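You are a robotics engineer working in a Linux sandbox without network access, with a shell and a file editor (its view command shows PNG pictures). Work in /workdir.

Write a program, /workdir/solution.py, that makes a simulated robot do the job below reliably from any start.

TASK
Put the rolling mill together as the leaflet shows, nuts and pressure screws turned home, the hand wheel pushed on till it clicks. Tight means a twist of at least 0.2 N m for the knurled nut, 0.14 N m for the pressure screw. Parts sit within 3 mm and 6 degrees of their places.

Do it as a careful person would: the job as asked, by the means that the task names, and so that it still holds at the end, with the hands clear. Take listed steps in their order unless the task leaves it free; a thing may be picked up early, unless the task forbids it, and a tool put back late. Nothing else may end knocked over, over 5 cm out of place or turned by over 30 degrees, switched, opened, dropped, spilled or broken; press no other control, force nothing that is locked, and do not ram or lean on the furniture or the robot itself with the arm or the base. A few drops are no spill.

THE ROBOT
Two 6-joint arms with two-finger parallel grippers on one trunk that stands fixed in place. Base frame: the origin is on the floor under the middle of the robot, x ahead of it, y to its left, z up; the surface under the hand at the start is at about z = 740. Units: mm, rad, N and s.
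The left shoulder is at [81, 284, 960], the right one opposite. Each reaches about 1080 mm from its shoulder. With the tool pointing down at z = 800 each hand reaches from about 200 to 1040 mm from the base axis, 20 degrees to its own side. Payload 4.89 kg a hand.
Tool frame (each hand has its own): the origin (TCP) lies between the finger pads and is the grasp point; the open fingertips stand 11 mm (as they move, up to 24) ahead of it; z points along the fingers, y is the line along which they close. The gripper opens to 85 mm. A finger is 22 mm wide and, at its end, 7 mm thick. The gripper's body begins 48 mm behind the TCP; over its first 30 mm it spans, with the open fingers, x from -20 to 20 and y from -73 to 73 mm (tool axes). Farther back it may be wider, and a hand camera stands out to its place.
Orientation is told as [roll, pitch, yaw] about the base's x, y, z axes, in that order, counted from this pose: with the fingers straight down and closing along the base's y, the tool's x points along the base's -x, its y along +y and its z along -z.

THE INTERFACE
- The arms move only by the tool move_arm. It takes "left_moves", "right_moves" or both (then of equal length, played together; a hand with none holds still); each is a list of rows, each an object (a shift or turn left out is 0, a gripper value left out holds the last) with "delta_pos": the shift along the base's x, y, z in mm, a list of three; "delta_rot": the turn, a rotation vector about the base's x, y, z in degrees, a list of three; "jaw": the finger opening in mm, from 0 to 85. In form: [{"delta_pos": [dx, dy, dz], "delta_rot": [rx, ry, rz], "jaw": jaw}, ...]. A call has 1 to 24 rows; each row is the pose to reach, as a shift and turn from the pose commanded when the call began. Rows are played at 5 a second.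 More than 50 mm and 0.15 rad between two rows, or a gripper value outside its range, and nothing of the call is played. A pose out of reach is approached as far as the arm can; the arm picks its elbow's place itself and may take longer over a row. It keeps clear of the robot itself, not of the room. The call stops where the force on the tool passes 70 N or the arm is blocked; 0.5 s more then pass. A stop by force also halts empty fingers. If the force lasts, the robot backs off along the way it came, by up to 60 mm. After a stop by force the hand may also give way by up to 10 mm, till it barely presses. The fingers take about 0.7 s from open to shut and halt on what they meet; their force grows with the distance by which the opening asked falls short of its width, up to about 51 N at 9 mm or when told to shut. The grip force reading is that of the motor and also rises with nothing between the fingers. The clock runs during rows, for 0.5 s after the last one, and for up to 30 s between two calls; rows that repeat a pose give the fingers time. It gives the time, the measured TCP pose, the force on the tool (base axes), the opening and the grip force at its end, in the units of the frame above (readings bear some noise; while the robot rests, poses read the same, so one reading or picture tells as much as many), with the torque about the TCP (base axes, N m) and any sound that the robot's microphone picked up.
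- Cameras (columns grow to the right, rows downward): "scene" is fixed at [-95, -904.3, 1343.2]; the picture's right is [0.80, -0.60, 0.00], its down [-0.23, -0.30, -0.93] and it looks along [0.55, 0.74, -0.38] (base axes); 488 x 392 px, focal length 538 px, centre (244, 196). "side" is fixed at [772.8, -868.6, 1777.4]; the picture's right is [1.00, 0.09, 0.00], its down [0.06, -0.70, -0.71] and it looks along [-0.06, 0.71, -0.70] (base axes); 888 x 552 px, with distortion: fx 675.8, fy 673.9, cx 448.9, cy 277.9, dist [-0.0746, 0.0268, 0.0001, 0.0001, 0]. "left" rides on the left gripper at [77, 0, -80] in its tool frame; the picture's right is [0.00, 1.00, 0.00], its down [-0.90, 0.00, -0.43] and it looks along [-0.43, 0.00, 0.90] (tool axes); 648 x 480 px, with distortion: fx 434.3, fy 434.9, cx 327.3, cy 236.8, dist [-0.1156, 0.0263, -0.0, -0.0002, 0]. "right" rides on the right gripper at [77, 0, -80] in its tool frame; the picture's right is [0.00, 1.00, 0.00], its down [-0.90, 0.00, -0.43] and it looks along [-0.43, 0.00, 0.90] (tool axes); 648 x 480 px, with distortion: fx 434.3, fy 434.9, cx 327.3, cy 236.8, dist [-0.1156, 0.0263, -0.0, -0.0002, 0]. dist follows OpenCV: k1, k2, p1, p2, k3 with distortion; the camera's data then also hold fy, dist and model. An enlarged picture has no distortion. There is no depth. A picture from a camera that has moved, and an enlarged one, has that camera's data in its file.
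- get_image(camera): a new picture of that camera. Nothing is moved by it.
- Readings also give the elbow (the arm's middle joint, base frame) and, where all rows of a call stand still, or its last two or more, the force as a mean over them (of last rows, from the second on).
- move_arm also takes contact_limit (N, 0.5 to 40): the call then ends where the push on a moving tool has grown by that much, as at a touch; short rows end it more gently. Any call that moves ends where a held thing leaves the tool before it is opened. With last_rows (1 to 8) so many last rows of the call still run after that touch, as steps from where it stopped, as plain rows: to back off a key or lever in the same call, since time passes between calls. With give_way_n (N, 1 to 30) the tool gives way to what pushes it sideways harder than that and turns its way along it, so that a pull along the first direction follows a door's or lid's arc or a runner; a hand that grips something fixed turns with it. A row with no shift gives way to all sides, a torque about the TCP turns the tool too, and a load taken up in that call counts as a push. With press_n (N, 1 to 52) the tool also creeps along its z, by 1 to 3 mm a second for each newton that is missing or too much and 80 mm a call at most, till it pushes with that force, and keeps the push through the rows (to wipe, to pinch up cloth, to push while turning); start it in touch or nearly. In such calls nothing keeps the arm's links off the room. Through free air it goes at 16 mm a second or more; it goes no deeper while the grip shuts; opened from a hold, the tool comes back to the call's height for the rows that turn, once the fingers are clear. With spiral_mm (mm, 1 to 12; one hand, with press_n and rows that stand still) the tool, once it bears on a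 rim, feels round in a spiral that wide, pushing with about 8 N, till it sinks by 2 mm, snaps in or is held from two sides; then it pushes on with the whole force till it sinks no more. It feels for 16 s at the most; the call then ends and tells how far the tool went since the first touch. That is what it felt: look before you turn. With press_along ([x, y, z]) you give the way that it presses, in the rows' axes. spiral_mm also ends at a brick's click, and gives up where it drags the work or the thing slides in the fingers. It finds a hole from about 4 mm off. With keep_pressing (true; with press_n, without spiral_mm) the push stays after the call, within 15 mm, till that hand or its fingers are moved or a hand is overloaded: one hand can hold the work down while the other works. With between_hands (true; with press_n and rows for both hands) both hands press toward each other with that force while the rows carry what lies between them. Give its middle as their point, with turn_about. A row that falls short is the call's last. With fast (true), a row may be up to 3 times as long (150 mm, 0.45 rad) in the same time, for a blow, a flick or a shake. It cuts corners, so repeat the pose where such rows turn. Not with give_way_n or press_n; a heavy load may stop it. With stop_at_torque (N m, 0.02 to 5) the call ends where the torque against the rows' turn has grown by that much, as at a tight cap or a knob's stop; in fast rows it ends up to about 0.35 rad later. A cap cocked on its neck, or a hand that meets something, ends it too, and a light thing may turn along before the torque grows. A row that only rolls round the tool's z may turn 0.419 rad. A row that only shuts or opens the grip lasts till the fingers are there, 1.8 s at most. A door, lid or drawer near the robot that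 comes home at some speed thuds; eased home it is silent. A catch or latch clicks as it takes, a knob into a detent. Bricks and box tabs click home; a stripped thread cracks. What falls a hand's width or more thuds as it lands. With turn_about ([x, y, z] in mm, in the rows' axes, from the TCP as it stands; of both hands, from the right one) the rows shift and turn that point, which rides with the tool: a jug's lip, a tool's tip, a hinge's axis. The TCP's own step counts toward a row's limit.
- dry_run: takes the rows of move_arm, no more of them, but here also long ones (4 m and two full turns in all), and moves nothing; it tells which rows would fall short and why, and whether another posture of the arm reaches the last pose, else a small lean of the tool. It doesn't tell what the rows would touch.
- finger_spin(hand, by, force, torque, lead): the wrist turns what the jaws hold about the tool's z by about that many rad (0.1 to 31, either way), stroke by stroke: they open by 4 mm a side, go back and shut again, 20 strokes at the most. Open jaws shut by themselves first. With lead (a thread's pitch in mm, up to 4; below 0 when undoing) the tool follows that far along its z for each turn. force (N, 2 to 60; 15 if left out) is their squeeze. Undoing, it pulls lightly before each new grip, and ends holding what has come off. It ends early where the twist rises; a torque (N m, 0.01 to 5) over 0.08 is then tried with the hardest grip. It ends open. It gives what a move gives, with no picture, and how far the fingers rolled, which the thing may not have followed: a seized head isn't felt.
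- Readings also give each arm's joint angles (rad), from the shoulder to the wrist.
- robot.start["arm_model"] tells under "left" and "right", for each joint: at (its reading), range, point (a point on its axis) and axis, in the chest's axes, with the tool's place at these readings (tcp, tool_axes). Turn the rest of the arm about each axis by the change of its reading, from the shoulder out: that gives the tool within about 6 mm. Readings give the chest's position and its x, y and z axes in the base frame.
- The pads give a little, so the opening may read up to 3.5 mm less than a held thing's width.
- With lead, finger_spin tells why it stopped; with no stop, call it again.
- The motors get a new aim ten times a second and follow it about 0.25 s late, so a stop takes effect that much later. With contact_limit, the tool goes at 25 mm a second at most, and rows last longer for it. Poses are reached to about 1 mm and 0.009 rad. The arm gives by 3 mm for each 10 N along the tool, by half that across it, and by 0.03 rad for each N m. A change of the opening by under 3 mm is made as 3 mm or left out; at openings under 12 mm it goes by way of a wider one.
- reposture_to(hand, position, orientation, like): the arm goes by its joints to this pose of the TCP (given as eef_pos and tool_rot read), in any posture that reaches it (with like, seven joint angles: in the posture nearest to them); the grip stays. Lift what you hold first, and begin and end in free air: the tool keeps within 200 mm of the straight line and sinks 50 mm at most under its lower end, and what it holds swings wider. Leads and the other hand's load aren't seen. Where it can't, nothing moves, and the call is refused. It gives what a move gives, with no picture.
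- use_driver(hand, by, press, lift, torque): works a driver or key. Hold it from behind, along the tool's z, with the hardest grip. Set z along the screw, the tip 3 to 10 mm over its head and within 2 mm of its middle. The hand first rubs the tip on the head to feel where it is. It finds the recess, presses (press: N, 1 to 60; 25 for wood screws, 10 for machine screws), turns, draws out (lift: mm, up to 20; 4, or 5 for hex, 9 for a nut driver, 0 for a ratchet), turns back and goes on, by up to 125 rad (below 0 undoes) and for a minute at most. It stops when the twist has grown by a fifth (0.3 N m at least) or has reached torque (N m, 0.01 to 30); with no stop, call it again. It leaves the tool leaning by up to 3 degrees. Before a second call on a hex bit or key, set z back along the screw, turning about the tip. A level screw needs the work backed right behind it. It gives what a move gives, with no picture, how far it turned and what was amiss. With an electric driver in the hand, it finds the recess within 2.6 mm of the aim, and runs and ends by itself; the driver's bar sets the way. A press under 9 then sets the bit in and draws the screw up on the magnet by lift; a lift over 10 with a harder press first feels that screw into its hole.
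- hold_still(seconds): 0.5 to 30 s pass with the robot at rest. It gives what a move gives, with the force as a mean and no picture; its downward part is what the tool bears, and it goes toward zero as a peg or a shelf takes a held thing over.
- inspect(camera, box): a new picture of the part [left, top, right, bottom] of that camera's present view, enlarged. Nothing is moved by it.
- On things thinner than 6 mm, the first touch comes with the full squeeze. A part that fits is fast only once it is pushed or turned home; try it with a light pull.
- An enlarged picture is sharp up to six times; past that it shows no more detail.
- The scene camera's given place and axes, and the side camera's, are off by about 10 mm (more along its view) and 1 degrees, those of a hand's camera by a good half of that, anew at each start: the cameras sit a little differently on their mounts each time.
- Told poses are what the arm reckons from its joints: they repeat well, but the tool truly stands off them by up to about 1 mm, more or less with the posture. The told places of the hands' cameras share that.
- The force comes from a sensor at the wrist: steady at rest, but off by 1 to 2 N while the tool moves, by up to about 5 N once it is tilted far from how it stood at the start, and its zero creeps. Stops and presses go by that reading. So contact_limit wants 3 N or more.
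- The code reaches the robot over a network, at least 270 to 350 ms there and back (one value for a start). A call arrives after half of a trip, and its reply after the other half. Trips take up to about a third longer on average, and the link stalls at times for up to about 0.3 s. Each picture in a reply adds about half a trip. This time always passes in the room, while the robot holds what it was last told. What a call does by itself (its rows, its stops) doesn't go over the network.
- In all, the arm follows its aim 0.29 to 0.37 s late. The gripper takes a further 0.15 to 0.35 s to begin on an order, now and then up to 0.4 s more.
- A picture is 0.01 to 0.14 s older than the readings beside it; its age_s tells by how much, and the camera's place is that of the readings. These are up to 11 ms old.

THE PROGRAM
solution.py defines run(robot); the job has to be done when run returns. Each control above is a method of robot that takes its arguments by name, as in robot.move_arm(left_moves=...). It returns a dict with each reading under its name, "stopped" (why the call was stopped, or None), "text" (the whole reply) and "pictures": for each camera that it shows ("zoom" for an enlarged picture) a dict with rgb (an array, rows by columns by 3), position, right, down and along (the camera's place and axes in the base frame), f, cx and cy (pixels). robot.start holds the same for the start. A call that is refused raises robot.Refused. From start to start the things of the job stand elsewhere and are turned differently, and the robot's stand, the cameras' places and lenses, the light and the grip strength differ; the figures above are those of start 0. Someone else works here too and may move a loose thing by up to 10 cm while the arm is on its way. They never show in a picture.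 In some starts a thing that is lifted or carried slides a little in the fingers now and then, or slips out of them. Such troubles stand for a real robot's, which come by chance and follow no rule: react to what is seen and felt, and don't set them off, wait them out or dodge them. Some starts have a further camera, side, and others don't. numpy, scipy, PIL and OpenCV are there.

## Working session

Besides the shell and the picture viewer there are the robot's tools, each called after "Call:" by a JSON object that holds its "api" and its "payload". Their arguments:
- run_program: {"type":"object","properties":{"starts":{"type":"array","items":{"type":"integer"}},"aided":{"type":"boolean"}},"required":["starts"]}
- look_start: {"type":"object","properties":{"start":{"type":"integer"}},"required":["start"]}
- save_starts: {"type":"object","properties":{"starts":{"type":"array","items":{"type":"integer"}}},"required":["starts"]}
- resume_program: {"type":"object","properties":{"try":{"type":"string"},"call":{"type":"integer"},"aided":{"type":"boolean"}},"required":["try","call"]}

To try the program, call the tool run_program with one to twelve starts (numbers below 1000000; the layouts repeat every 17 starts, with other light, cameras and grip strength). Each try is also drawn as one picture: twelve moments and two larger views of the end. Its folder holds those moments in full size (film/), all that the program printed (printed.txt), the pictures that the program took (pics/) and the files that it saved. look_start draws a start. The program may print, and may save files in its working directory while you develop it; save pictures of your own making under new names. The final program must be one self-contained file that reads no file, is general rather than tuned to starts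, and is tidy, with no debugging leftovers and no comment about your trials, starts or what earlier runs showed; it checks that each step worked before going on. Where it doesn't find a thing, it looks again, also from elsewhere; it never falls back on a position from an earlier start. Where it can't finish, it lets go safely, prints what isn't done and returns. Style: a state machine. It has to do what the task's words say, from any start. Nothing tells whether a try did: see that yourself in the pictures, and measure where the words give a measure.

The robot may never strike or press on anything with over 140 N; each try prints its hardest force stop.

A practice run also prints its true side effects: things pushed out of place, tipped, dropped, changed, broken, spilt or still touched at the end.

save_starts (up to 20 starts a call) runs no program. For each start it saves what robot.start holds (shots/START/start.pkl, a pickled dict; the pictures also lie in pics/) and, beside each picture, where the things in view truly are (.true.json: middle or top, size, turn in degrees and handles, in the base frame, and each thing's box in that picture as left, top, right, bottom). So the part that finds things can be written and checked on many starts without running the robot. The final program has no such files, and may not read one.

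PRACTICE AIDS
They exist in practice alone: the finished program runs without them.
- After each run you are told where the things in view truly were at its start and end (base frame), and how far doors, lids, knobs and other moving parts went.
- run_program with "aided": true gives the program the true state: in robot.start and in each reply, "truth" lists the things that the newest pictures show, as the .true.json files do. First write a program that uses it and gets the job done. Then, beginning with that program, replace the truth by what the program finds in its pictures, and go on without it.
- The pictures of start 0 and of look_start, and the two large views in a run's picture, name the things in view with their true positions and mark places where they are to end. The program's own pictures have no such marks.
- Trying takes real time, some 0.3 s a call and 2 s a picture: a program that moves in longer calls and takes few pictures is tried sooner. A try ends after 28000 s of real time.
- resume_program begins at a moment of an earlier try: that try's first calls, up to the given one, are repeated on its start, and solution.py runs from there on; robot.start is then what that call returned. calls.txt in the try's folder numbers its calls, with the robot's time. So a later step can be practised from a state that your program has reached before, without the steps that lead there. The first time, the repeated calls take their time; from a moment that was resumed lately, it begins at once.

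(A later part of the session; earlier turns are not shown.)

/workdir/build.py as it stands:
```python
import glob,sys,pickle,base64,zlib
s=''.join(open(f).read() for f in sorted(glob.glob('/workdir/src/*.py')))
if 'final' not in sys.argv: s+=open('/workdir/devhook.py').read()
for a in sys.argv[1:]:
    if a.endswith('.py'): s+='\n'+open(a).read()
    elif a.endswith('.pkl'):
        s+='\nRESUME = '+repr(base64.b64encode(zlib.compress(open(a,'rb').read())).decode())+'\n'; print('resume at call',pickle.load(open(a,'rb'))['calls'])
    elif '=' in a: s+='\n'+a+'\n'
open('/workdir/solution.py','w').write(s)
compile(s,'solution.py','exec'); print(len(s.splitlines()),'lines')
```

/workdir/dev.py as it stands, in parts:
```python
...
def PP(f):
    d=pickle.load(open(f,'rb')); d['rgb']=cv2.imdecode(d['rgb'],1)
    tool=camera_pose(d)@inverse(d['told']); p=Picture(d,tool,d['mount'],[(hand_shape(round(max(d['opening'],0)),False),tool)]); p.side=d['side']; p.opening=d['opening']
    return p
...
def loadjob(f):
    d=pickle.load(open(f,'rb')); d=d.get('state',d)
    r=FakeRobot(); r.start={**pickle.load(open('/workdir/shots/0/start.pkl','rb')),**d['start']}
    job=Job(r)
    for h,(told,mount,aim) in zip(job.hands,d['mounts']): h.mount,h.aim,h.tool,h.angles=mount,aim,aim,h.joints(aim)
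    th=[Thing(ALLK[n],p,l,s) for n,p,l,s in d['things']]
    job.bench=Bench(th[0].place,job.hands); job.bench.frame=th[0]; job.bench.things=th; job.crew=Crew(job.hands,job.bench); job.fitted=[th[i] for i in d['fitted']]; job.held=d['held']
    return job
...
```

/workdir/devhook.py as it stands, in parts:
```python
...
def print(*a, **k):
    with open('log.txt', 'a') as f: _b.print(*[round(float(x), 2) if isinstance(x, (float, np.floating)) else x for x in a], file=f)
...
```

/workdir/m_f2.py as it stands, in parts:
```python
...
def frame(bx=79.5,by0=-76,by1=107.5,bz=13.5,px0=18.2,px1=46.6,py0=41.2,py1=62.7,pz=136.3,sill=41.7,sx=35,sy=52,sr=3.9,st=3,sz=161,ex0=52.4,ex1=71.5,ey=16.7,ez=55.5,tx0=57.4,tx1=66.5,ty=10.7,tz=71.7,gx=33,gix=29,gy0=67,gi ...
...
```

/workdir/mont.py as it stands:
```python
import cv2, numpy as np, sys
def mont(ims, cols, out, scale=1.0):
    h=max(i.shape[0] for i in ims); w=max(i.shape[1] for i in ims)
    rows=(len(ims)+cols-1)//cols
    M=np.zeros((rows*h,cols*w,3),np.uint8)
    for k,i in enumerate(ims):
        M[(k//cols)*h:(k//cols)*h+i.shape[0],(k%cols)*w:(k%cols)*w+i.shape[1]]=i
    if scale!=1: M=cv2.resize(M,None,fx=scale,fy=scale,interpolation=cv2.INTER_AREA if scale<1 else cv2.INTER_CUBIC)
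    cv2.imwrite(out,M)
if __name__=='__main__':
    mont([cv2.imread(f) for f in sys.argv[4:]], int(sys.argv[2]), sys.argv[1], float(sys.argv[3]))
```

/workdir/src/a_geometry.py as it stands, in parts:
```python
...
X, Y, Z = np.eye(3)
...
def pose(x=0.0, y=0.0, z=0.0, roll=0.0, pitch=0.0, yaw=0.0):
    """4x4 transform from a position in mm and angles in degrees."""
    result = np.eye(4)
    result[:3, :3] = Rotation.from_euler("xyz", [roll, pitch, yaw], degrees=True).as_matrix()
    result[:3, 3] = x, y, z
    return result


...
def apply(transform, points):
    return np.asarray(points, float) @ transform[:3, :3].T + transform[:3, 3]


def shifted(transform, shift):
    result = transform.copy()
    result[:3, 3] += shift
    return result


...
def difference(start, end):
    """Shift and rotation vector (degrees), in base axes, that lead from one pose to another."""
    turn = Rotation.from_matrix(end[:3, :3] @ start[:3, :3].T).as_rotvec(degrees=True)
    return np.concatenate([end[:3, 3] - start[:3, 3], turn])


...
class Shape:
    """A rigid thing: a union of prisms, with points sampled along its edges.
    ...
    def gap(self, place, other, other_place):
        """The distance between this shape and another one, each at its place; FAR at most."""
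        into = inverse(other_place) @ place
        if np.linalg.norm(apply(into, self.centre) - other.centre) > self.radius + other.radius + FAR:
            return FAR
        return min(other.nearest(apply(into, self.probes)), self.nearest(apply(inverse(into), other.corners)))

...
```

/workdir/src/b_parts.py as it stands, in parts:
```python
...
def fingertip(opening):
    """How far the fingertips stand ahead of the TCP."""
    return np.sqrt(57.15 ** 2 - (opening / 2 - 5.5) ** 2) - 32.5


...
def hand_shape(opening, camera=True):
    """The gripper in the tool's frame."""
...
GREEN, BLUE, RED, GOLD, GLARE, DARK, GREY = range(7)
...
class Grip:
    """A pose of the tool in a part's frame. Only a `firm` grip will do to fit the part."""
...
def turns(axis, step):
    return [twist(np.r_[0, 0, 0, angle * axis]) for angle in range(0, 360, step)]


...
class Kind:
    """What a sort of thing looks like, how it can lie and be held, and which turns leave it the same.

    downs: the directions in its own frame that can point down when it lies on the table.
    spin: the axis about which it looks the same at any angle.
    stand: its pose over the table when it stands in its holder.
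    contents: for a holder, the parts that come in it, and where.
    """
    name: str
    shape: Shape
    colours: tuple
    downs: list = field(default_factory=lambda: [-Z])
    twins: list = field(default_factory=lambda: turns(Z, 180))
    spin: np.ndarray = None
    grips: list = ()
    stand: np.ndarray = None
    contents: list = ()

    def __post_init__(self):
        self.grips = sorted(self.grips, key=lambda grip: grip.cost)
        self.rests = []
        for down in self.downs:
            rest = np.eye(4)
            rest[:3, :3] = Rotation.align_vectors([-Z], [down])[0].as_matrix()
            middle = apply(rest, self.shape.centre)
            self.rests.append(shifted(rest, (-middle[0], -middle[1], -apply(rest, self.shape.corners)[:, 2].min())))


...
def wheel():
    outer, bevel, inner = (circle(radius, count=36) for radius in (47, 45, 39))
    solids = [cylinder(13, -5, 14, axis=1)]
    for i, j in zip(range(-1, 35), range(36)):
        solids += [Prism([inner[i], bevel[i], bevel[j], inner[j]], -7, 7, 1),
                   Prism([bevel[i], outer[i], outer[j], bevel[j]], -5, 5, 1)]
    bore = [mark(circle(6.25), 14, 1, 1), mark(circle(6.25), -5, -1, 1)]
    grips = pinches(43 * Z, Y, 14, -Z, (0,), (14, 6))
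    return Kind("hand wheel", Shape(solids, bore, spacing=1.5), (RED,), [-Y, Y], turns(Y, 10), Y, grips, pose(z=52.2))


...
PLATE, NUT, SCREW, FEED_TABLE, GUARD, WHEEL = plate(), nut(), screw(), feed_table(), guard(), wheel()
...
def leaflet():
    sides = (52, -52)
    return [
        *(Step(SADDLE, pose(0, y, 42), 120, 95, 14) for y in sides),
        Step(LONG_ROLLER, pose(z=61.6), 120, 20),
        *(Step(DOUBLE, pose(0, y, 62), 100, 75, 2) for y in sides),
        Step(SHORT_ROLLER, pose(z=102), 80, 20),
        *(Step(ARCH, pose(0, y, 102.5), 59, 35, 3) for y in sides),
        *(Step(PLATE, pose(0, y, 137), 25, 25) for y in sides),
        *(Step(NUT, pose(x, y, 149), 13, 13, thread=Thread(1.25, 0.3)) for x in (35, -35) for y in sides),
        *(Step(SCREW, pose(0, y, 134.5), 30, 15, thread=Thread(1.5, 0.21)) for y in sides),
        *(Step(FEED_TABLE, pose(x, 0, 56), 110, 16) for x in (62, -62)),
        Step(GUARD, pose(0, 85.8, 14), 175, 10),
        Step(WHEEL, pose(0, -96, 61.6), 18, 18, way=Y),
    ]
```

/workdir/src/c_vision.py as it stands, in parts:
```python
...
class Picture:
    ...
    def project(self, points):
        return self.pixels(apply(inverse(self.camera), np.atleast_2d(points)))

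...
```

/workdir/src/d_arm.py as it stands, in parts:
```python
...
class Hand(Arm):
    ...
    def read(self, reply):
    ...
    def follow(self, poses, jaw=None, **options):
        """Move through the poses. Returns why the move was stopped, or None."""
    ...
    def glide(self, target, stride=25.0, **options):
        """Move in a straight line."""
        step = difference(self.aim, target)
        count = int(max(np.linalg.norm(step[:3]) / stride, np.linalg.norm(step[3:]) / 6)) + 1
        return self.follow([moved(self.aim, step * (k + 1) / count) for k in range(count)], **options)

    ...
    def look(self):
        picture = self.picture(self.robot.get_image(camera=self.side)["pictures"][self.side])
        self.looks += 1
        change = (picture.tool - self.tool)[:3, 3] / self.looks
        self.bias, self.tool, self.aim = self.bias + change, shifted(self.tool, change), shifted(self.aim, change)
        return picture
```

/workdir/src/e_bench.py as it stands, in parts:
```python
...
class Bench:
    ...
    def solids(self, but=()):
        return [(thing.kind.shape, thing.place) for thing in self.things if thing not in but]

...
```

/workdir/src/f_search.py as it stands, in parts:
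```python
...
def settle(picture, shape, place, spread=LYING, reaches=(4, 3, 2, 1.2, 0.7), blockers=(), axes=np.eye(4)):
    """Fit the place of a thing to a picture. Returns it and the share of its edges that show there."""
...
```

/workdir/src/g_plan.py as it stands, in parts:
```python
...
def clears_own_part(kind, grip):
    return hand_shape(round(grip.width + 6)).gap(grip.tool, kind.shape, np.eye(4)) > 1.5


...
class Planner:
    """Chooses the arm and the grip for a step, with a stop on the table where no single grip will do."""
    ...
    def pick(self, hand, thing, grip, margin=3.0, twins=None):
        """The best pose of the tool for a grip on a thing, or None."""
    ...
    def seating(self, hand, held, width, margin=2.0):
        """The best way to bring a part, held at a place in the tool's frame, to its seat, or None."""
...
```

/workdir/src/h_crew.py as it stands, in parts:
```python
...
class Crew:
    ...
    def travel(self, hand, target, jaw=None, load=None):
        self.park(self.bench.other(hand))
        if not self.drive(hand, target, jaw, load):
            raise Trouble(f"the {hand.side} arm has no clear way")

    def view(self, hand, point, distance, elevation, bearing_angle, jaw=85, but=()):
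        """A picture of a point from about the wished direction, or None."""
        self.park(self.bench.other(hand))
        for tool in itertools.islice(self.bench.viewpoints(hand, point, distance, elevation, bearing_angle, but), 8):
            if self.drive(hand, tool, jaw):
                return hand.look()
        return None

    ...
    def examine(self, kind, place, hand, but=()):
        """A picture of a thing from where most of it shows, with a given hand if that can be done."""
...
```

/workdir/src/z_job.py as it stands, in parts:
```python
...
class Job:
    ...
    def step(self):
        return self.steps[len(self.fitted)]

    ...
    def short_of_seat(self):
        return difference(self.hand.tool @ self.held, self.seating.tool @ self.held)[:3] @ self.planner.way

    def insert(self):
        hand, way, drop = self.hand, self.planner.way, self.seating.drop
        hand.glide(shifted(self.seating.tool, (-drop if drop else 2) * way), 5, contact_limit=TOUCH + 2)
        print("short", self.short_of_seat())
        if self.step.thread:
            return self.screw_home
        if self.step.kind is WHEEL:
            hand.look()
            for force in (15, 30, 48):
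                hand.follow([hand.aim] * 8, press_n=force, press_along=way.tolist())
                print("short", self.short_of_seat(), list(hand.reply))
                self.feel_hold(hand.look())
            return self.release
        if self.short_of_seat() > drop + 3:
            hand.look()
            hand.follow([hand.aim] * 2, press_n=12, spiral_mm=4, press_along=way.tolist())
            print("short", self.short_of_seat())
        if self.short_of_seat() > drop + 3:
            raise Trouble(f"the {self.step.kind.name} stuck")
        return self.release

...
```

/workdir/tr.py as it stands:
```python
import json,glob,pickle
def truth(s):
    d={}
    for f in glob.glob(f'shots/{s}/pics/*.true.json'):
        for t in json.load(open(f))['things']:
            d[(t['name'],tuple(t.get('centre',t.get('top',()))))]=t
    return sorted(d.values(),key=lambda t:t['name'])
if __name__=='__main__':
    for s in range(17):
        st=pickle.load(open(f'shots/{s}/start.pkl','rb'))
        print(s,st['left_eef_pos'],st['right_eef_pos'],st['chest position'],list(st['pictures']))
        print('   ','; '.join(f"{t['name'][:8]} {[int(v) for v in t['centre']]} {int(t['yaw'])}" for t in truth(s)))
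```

View /workdir/view/a.png

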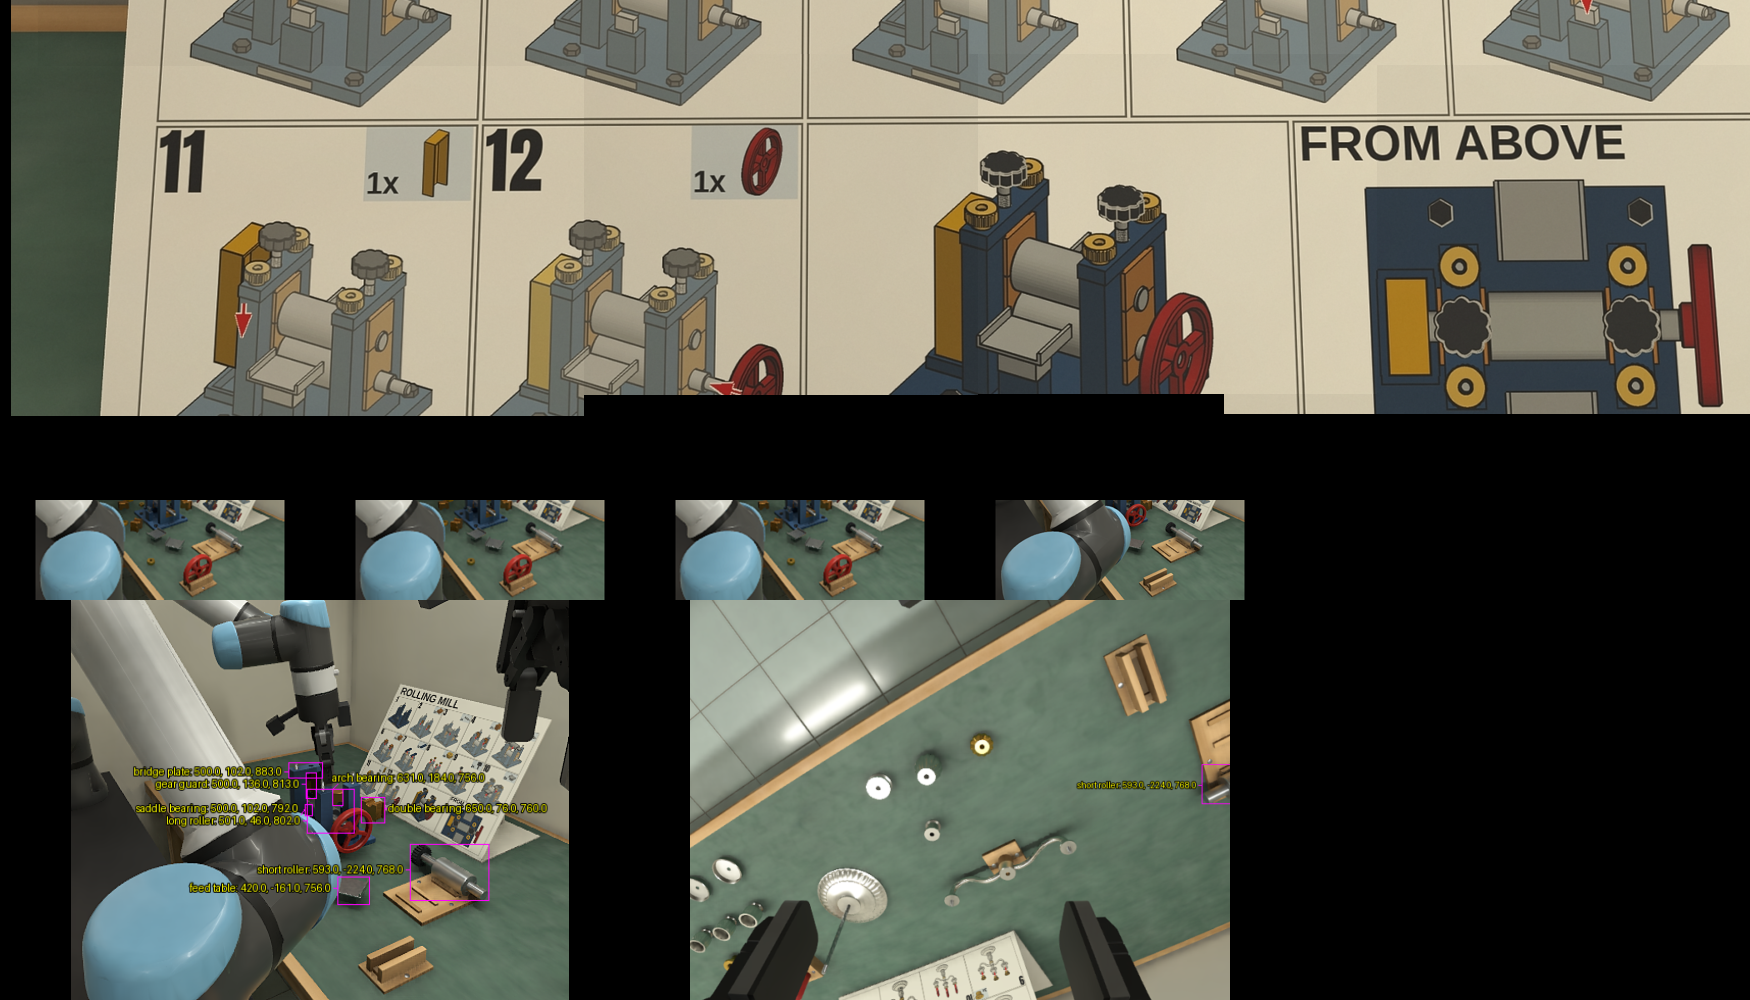

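```bash
cd /workdir && cat > x_wheel.py <<'EOF'

def _zoom(hand, point, name, size=110):
    p = hand.look(); u = p.project(point)[0]
    z = hand.robot.inspect(camera=hand.side, box=[int(max(0,u[0]-size/2)), int(max(0,u[1]-size*.375)), int(min(648,u[0]+size/2)), int(min(480,u[1]+size*.375))])['pictures']['zoom']
    cv2.imwrite(name, np.asarray(z['rgb'])[..., ::-1])
def EXTRA(job):
    F = job.bench.frame.place; hand = job.hands[0]
    tip = apply(F, (0, -92, 61.6))
    job.crew.view(job.hands[1], tip, 170, 35, 60, but=job.bench.things); _zoom(job.hands[1], tip, 'z_tip.png')
    hub = [t for t in job.bench.things if t.kind is WHEEL][0].place[:3, 3]
    job.crew.view(job.hands[1], hub, 190, 30, 80, but=job.bench.things); _zoom(job.hands[1], hub, 'z_hub.png', 160)
    state = job.choose
    while state.__name__ != 'insert': state = state()
    hand = job.hand; way = job.planner.way
    hand.glide(shifted(job.seating.tool, -10 * way), 5, contact_limit=10)
    for k in range(9):
        hand.glide(shifted(job.seating.tool, (-8 + 1.5 * k) * way)); print('short', job.short_of_seat(), hand.force)
    _zoom(hand, tip, 'z_in.png', 160)
    for k in range(4):
        hand.glide(shifted(hand.aim, -2.5 * way)); print('short', job.short_of_seat(), hand.force)
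    print(hand.reply['text'])
EOF
python3 build.py "STEPS=[0,1,2,8,10,18,19]" STOP_AT=7 runs/016_start5/state06* x_wheel.py
```

```text
resume at call 153
1874 lines
```

Call:
{"api": "resume_program", "payload": {"try": "016_start5", "call": 153}}

```text
start 5: the program ran to its end; ended at 377 s after 38 calls; force stops 0; side effects: mill wheel is still touched; picture: runs/018_start5/film.png
truly, at the start (base frame, mm): saddle bearing middle [302.0, 191.0, 750.0], turned -82.0 degrees; saddle bearing middle [340.0, 340.0, 750.0], turned -88.0 degrees; double bearing middle [367.0, 29.0, 760.0], turned 125.0 degrees; double bearing middle [650.0, 76.0, 760.0], turned 12.0 degrees; arch bearing middle [631.0, 184.0, 756.0], turned -124.0 degrees; arch bearing middle [403.0, 234.0, 756.0], turned -99.0 degrees; long roller middle [507.0, -239.0, 768.0], turned 0.0 degrees; short roller middle [593.0, -224.0, 768.0], turned -180.0 degrees; bridge plate middle [698.0, 370.0, 746.0], turned 141.0 degrees; bridge plate middle [477.0, 432.0, 746.0], turned 82.0 degrees; feed table middle [396.0, -76.0, 756.0], turned -169.0 degrees; feed table middle [420.0, -161.0, 756.0], turned -55.0 degrees; gear guard middle [460.0, 310.0, 799.0], turned 13.0 degrees; knurled nut middle [344.0, 86.0, 747.0], turned 175.0 degrees; knurled nut middle [288.0, 18.0, 747.0], turned 15.0 degrees; knurled nut middle [485.0, 208.0, 747.0], turned -36.0 degrees
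truly, at the end (base frame, mm): saddle bearing middle [500.0, -2.0, 792.0], turned -90.0 degrees; saddle bearing middle [500.0, 102.0, 792.0], turned -90.0 degrees; double bearing middle [367.0, 29.0, 760.0], turned 125.0 degrees; double bearing middle [650.0, 76.0, 760.0], turned 12.0 degrees; arch bearing middle [631.0, 184.0, 756.0], turned -124.0 degrees; arch bearing middle [403.0, 234.0, 756.0], turned -99.0 degrees; long roller middle [500.0, 46.0, 802.0], turned 2.0 degrees; short roller middle [593.0, -224.0, 768.0], turned -180.0 degrees; bridge plate middle [698.0, 370.0, 746.0], turned 141.0 degrees; bridge plate middle [500.0, 102.0, 883.0], turned 90.0 degrees; feed table middle [396.0, -76.0, 756.0], turned -169.0 degrees; feed table middle [420.0, -161.0, 756.0], turned -55.0 degrees; gear guard middle [500.0, 136.0, 813.0], turned -90.0 degrees; knurled nut middle [344.0, 86.0, 747.0], turned 175.0 degrees; knurled nut middle [288.0, 18.0, 747.0], turned 15.0 degrees; knurled nut middle [535.0, 102.0, 903.0], turned 72.0 degrees
```

```bash
cd /workdir; R=runs/018_start5; sed -n '/^short/,$p' $R/log.txt | grep -v "^right_\|^left_\|^chest"| cut -c1-160; python3 -c "
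import cv2
from mont import mont
im=cv2.imread('view/leaf.png')[1020:1140,330:490]
mont([cv2.imread('$R/z_%s.png'%n) for n in ('tip','hub','in')]+[cv2.resize(im,None,fx=4,fy=4,interpolation=2)],2,'view/a.png',1)"
```

```text
short 8.79 [ 2.5 -3.   2.7]
  #178 t=362 move_a l1  -> [500.  -54.2 853.5] F[ 1.6 -3.5  4.2] w13.9 
short 7.59 [ 1.6 -3.5  4.2]
  #179 t=363 move_a l1  -> [499.9 -52.5 853.7] F[ 2.3 -3.6  4. ] w13.9 
short 5.89 [ 2.3 -3.6  4. ]
  #180 t=364 move_a l1  -> [499.9 -51.2 853.6] F[ 2.4 -4.1  5.7] w13.9 
short 4.69 [ 2.4 -4.1  5.7]
  #181 t=366 move_a l1  -> [500.  -49.7 853.6] F[ 1.4 -5.1  7.5] w13.9 
short 3.19 [ 1.4 -5.1  7.5]
  #182 t=367 move_a l1  -> [500.  -47.6 853.4] F[ 2.6 -5.9  9.7] w13.9 
short 1.14 [ 2.6 -5.9  9.7]
  #183 t=368 move_a l1  -> [499.8 -47.  853.3] F[ 3.2 -8.3 10.5] w13.9 
short 0.39 [ 3.2 -8.3 10.5]
  #184 t=369 move_a l1  -> [499.9 -46.7 853.3] F[  1.7 -12.6  10.6] w13.9 
short 0.19 [  1.7 -12.6  10.6]
  #185 t=371 move_a l1  -> [499.9 -45.8 853.9] F[  2.5 -21.   11.8] w13.9 
short 0.06 [  2.5 -21.   11.8]
  [p008 left]
  #188 t=373 move_a l1  -> [499.9 -46.1 853.8] F[  3.2 -16.   12.3] w13.9 
short -0.05 [  3.2 -16.   12.3]
  #189 t=374 move_a l1  -> [500.  -46.8 853.5] F[ 1.5 -8.  13.3] w13.5 
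short -0.01 [ 1.5 -8.  13.3]
  #190 t=376 move_a l1  -> [500.1 -47.  853.5] F[ 1.2  0.2 14.8] w13.5 
short 0.14 [ 1.2  0.2 14.8]
  #191 t=377 move_a l1  -> [500.3 -47.9 853. ] F[ 0.6  5.  14.9] w13.5 
short 0.58 [ 0.6  5.  14.9]
clock: 376.8
left joints allow a turn about the tool's z of: [3.665, -2.443]
```

View /workdir/view/a.png

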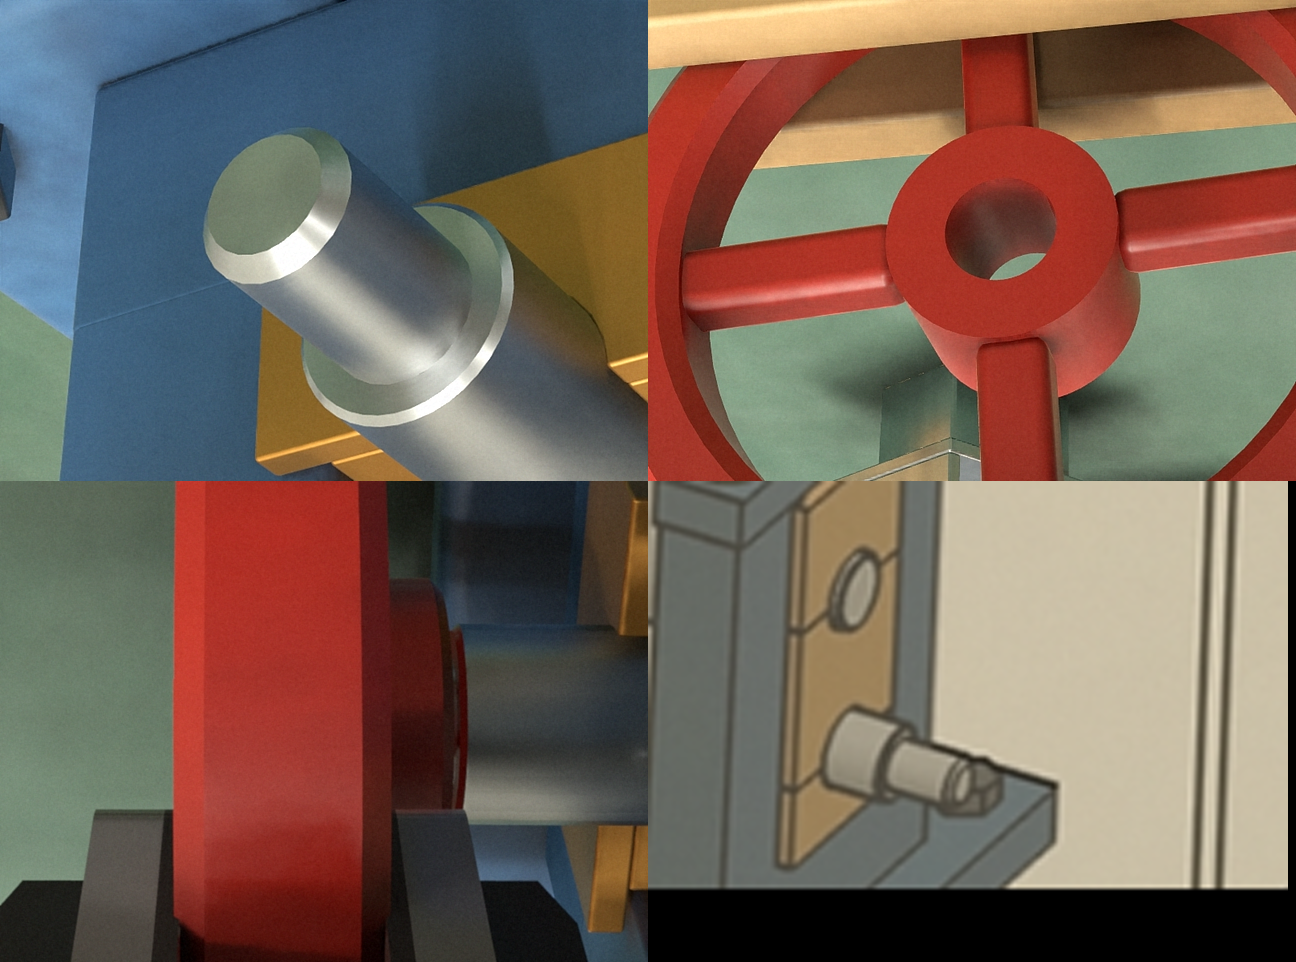

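```bash
cd /workdir && python3 - <<'EOF'
s=open('src/b_parts.py').read()
s=s.replace('''    contents: for a holder, the parts that come in it, and where.
''','''    contents: for a holder, the parts that come in it, and where.
    pushes: poses of the fingertips just short of where they can push it into its seat.
''').replace('''    contents: list = ()
''','''    contents: list = ()
    pushes: list = ()
''')
s=s.replace('''    return Kind("hand wheel", Shape(solids, bore, spacing=1.5), (RED,), [-Y, Y], turns(Y, 10), Y, grips, pose(z=52.2))
''','''    pushes = [Grip(pose(y=-15, roll=-90 - tilt) @ pose(0, 6, 5 - fingertip(13), yaw=yaw), 13, 0, False)
              for tilt in (45, 35, 55) for yaw in (-90, 90)]
    return Kind("hand wheel", Shape(solids, bore, spacing=1.5), (RED,), [-Y, Y], turns(Y, 10), Y, grips, pose(z=52.2),
                pushes=pushes)
''')
s=s.replace("pose(0, 6, 5 - fingertip(13)","pose(0, 6, 5 - fingertip(13)").replace("pose(z=61.6)","pose(z=62)").replace("pose(0, -96, 61.6)","pose(0, -96, 62)").replace("pose(z=102)","pose(z=102.6)").replace("pose(0, y, 102.5)","pose(0, y, 102.8)")
open('src/b_parts.py','w').write(s)
s=open('src/z_job.py').read()
a=s.index("        if self.step.kind is WHEEL:"); b=s.index("        if self.short_of_seat() > drop + 3:")
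s=s[:a]+s[b:]
open('src/z_job.py','w').write(s)
EOF
cat > t8.py <<'EOF'
from dev import *
for g in WHEEL.pushes: print(g.tool[:3].T, apply(g.tool,(0,0,fingertip(13))), hand_shape(13).gap(g.tool,WHEEL.shape,np.eye(4)), clears_own_part(WHEEL,g))
p=PP('runs/017_start5/p011.pkl'); job=loadjob('runs/017_start5/p011.pkl'); F=job.bench.frame.place
T,s=settle(p,WHEEL.shape,F@pose(0,-99,62),(2,5,2,3,3,3),(6,4,3,2,1,.7),job.bench.solids()); print(s,difference(F@pose(0,-96,62),T))
EOF
python3 t8.py | tail -17;  grep -E "^(hold|frame|error)" runs/018_start5/log.txt
cat > x_wheel.py <<'EOF'

def EXTRA(job):
    state = job.choose
    while state.__name__ != 'choose' or len(job.fitted) < 7: state = state()
    wheel = job.fitted[-1]; planner = Planner(job.bench, job.steps[6])
    opts = [(pick.cost, hand, pick.tool) for hand in job.hands for push in WHEEL.pushes if (pick := planner.pick(hand, wheel, push))]
    _, hand, tool = min(opts, key=lambda o: o[0]); print(hand.side, tool)
    job.crew.travel(hand, tool @ pose(z=-30), 13); hand.glide(tool, 10, contact_limit=5); hand.look()
    hand.glide(shifted(tool, 12 * Y), 4, contact_limit=5); hand.look()
    for force in (12, 20, 35, 50):
        hand.follow([hand.aim] * 8, press_n=force, press_along=Y.tolist()); hand.look()
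    hand.glide(shifted(hand.aim, -25 * Y), 5)
    p = job.crew.examine(WHEEL, wheel.place, hand, [wheel])
    T, s = settle(p, WHEEL.shape, wheel.place, (2,5,2,3,3,3), (6,4,3,2,1,.7), job.bench.solids([wheel])); print(s, difference(wheel.place, T))
EOF
python3 build.py "STEPS=[0,1,2,8,10,18,19]" STOP_AT=7 runs/016_start5/state06* x_wheel.py
```

```text
[[  0.     0.57   0.82]
 [  1.    -0.    -0.  ]
 [  0.     0.82  -0.57]
 [  0.   -34.53   6.35]] [  0.   -14.35  -7.78] 2.813276632817079 True
[[  0.    -0.57  -0.82]
 [ -1.    -0.    -0.  ]
 [  0.     0.82  -0.57]
 [  0.   -34.53   6.35]] [  0.   -14.35  -7.78] 2.813276632817079 True
[[  0.     0.82   0.57]
 [  1.    -0.    -0.  ]
 [  0.     0.57  -0.82]
 [  0.   -31.18  12.65]] [  0.   -17.05  -7.54] 2.813276632817079 True
[[  0.    -0.82  -0.57]
 [ -1.    -0.    -0.  ]
 [  0.     0.57  -0.82]
 [  0.   -31.18  12.65]] [  0.   -17.05  -7.54] 2.813276632817079 True
0.6980155664130385 [ 0.96 -4.74  0.04  2.57 -0.02 -0.92]
hold 0.8 [-0.28  0.02 -1.18  0.09 -0.03 -0.27]
hold 0.75 [ 0.2  -0.08 -1.26  0.   -0.09  0.13]
frame 0.58 [-0.69 -0.82  0.17 -0.    0.02 -0.01]
error [-0.86 -0.2  -0.69  0.22  0.12  0.09]
hold 0.74 [-0.2  -0.   -0.38 -0.01 -0.22  0.02]
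frame 0.59 [-0.72 -0.68  0.25 -0.02  0.01 -0.02]
error [-0.13  0.74 -0.26  0.21  0.35  0.09]
resume at call 153
1865 lines
```

Call:
{"api": "resume_program", "payload": {"try": "016_start5", "call": 153}}

```text
start 5: the program ran to its end; ended at 382 s after 39 calls; force stops 0; side effects: none; picture: runs/019_start5/film.png
truly, at the start (base frame, mm): saddle bearing middle [302.0, 191.0, 750.0], turned -82.0 degrees; saddle bearing middle [340.0, 340.0, 750.0], turned -88.0 degrees; double bearing middle [367.0, 29.0, 760.0], turned 125.0 degrees; double bearing middle [650.0, 76.0, 760.0], turned 12.0 degrees; arch bearing middle [631.0, 184.0, 756.0], turned -124.0 degrees; arch bearing middle [403.0, 234.0, 756.0], turned -99.0 degrees; long roller middle [507.0, -239.0, 768.0], turned 0.0 degrees; short roller middle [593.0, -224.0, 768.0], turned -180.0 degrees; bridge plate middle [698.0, 370.0, 746.0], turned 141.0 degrees; bridge plate middle [477.0, 432.0, 746.0], turned 82.0 degrees; feed table middle [396.0, -76.0, 756.0], turned -169.0 degrees; feed table middle [420.0, -161.0, 756.0], turned -55.0 degrees; gear guard middle [460.0, 310.0, 799.0], turned 13.0 degrees; knurled nut middle [344.0, 86.0, 747.0], turned 175.0 degrees; knurled nut middle [288.0, 18.0, 747.0], turned 15.0 degrees; knurled nut middle [485.0, 208.0, 747.0], turned -36.0 degrees
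truly, at the end (base frame, mm): saddle bearing middle [500.0, -2.0, 792.0], turned -90.0 degrees; saddle bearing middle [500.0, 102.0, 792.0], turned -90.0 degrees; double bearing middle [367.0, 29.0, 760.0], turned 125.0 degrees; double bearing middle [650.0, 76.0, 760.0], turned 12.0 degrees; arch bearing middle [631.0, 184.0, 756.0], turned -124.0 degrees; arch bearing middle [403.0, 234.0, 756.0], turned -99.0 degrees; long roller middle [500.0, 47.0, 802.0], turned 0.0 degrees; short roller middle [593.0, -224.0, 768.0], turned -180.0 degrees; bridge plate middle [698.0, 370.0, 746.0], turned 141.0 degrees; bridge plate middle [500.0, 102.0, 883.0], turned 90.0 degrees; feed table middle [396.0, -76.0, 756.0], turned -169.0 degrees; feed table middle [420.0, -161.0, 756.0], turned -55.0 degrees; gear guard middle [500.0, 136.0, 813.0], turned -90.0 degrees; knurled nut middle [344.0, 86.0, 747.0], turned 175.0 degrees; knurled nut middle [288.0, 18.0, 747.0], turned 15.0 degrees; knurled nut middle [535.0, 102.0, 903.0], turned 72.0 degrees
```

```bash
cd /workdir; R=runs/019_start5; sed -n '/^short/,$p' $R/log.txt | grep -v "^right_\|^left_\|^chest"| cut -c1-200
```

```text
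short 0.31
  #172 t=348 move_a l1 [22.0] -> [501.3 -46.8 853.6] F[ 0.4 -0.8 -0.1] w22.4 
  [p006 left]
  #174 t=350 move_a l2  -> [500.3 -44.8 881. ] F[ 0.2 -0.8  0.1] w22.4 
  #175 t=352 move_a l5 [85.0] -> [465.3 -21.1 924.8] F[ 0.8 -0.6  0. ] w85.1 
  [p007 left]
frame 0.68 [ 0.16  0.24  0.03 -0.01  0.    0.  ]
verify 0.64 [-0.22 -1.67 -0.1  -0.15 -0.01 -0.12]
left [[  0.     1.     0.   501.38]
 [  0.82  -0.     0.57 -76.88]
 [  0.57  -0.    -0.82 814.14]
 [  0.     0.     0.     1.  ]]
  #177 t=357 move_a l15 [13.0] -> [500.5 -93.7 838.6] F[-0.3 -0.8  0.6] w12.9 
  #178 t=359 move_a l3 {'contact_limit': np.int64(5)} -> [500.3 -76.9 813.6] F[-0.5 -0.6  0.6] w12.9 
  [p008 left]
  #180 t=361 move_a l3 {'contact_limit': np.int64(5)} -> [500.5 -74.8 813.6] F[-0.3 -2.   0.4] w12.9 STOP stopped in row 3 (left hand): the force on the tool changed by as much
  [p009 left]
  #182 t=365 move_a l8 {'press_n': np.int64(12), 'press_along': array([0., 1., 0.])} -> [500.1 -74.5 813.8] F[  0.9 -11.4  -2.1] w12.9 
     TEXT left joints allow a turn about the tool's z of: [2.269, -3.665] torque [-0.13, -0.06, -0.1]
  [p010 left]
  #184 t=368 move_a l8 {'press_n': np.int64(20), 'press_along': array([0., 1., 0.])} -> [500.2 -74.1 814.3] F[  0.3 -19.6  -3.1] w12.9 
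     TEXT left joints allow a turn about the tool's z of: [2.269, -3.665] torque [-0.27, -0.03, -0.04]
  [p011 left]
  #186 t=371 move_a l8 {'press_n': np.int64(35), 'press_along': array([0., 1., 0.])} -> [500.1 -72.9 814.7] F[  2.7 -34.2  -5.7] w12.9  heard: snap
     TEXT left joints allow a turn about the tool's z of: [2.269, -3.665] | heard: snap torque [-0.55, -0.01, -0.08]
  [p012 left]
  #188 t=374 move_a l8 {'press_n': np.int64(50), 'press_along': array([0., 1., 0.])} -> [500.3 -72.4 815.8] F[  2.4 -49.2  -6.2] w13.2 
     TEXT left joints allow a turn about the tool's z of: [2.269, -3.665] torque [-0.86, -0.09, -0.11]
  [p013 left]
  #190 t=377 move_a l6  -> [500.6 -79.9 814.5] F[-0.9 -0.3  0.6] w12.9 
  #191 t=382 move_a l16 [85.0] -> [465.6 -21.2 923.4] F[ 0.7 -1.1  0.3] w85.1 
  [p014 left]
0.73 [-0.05 -0.3   0.11 -0.14  0.05 -0.08]
```

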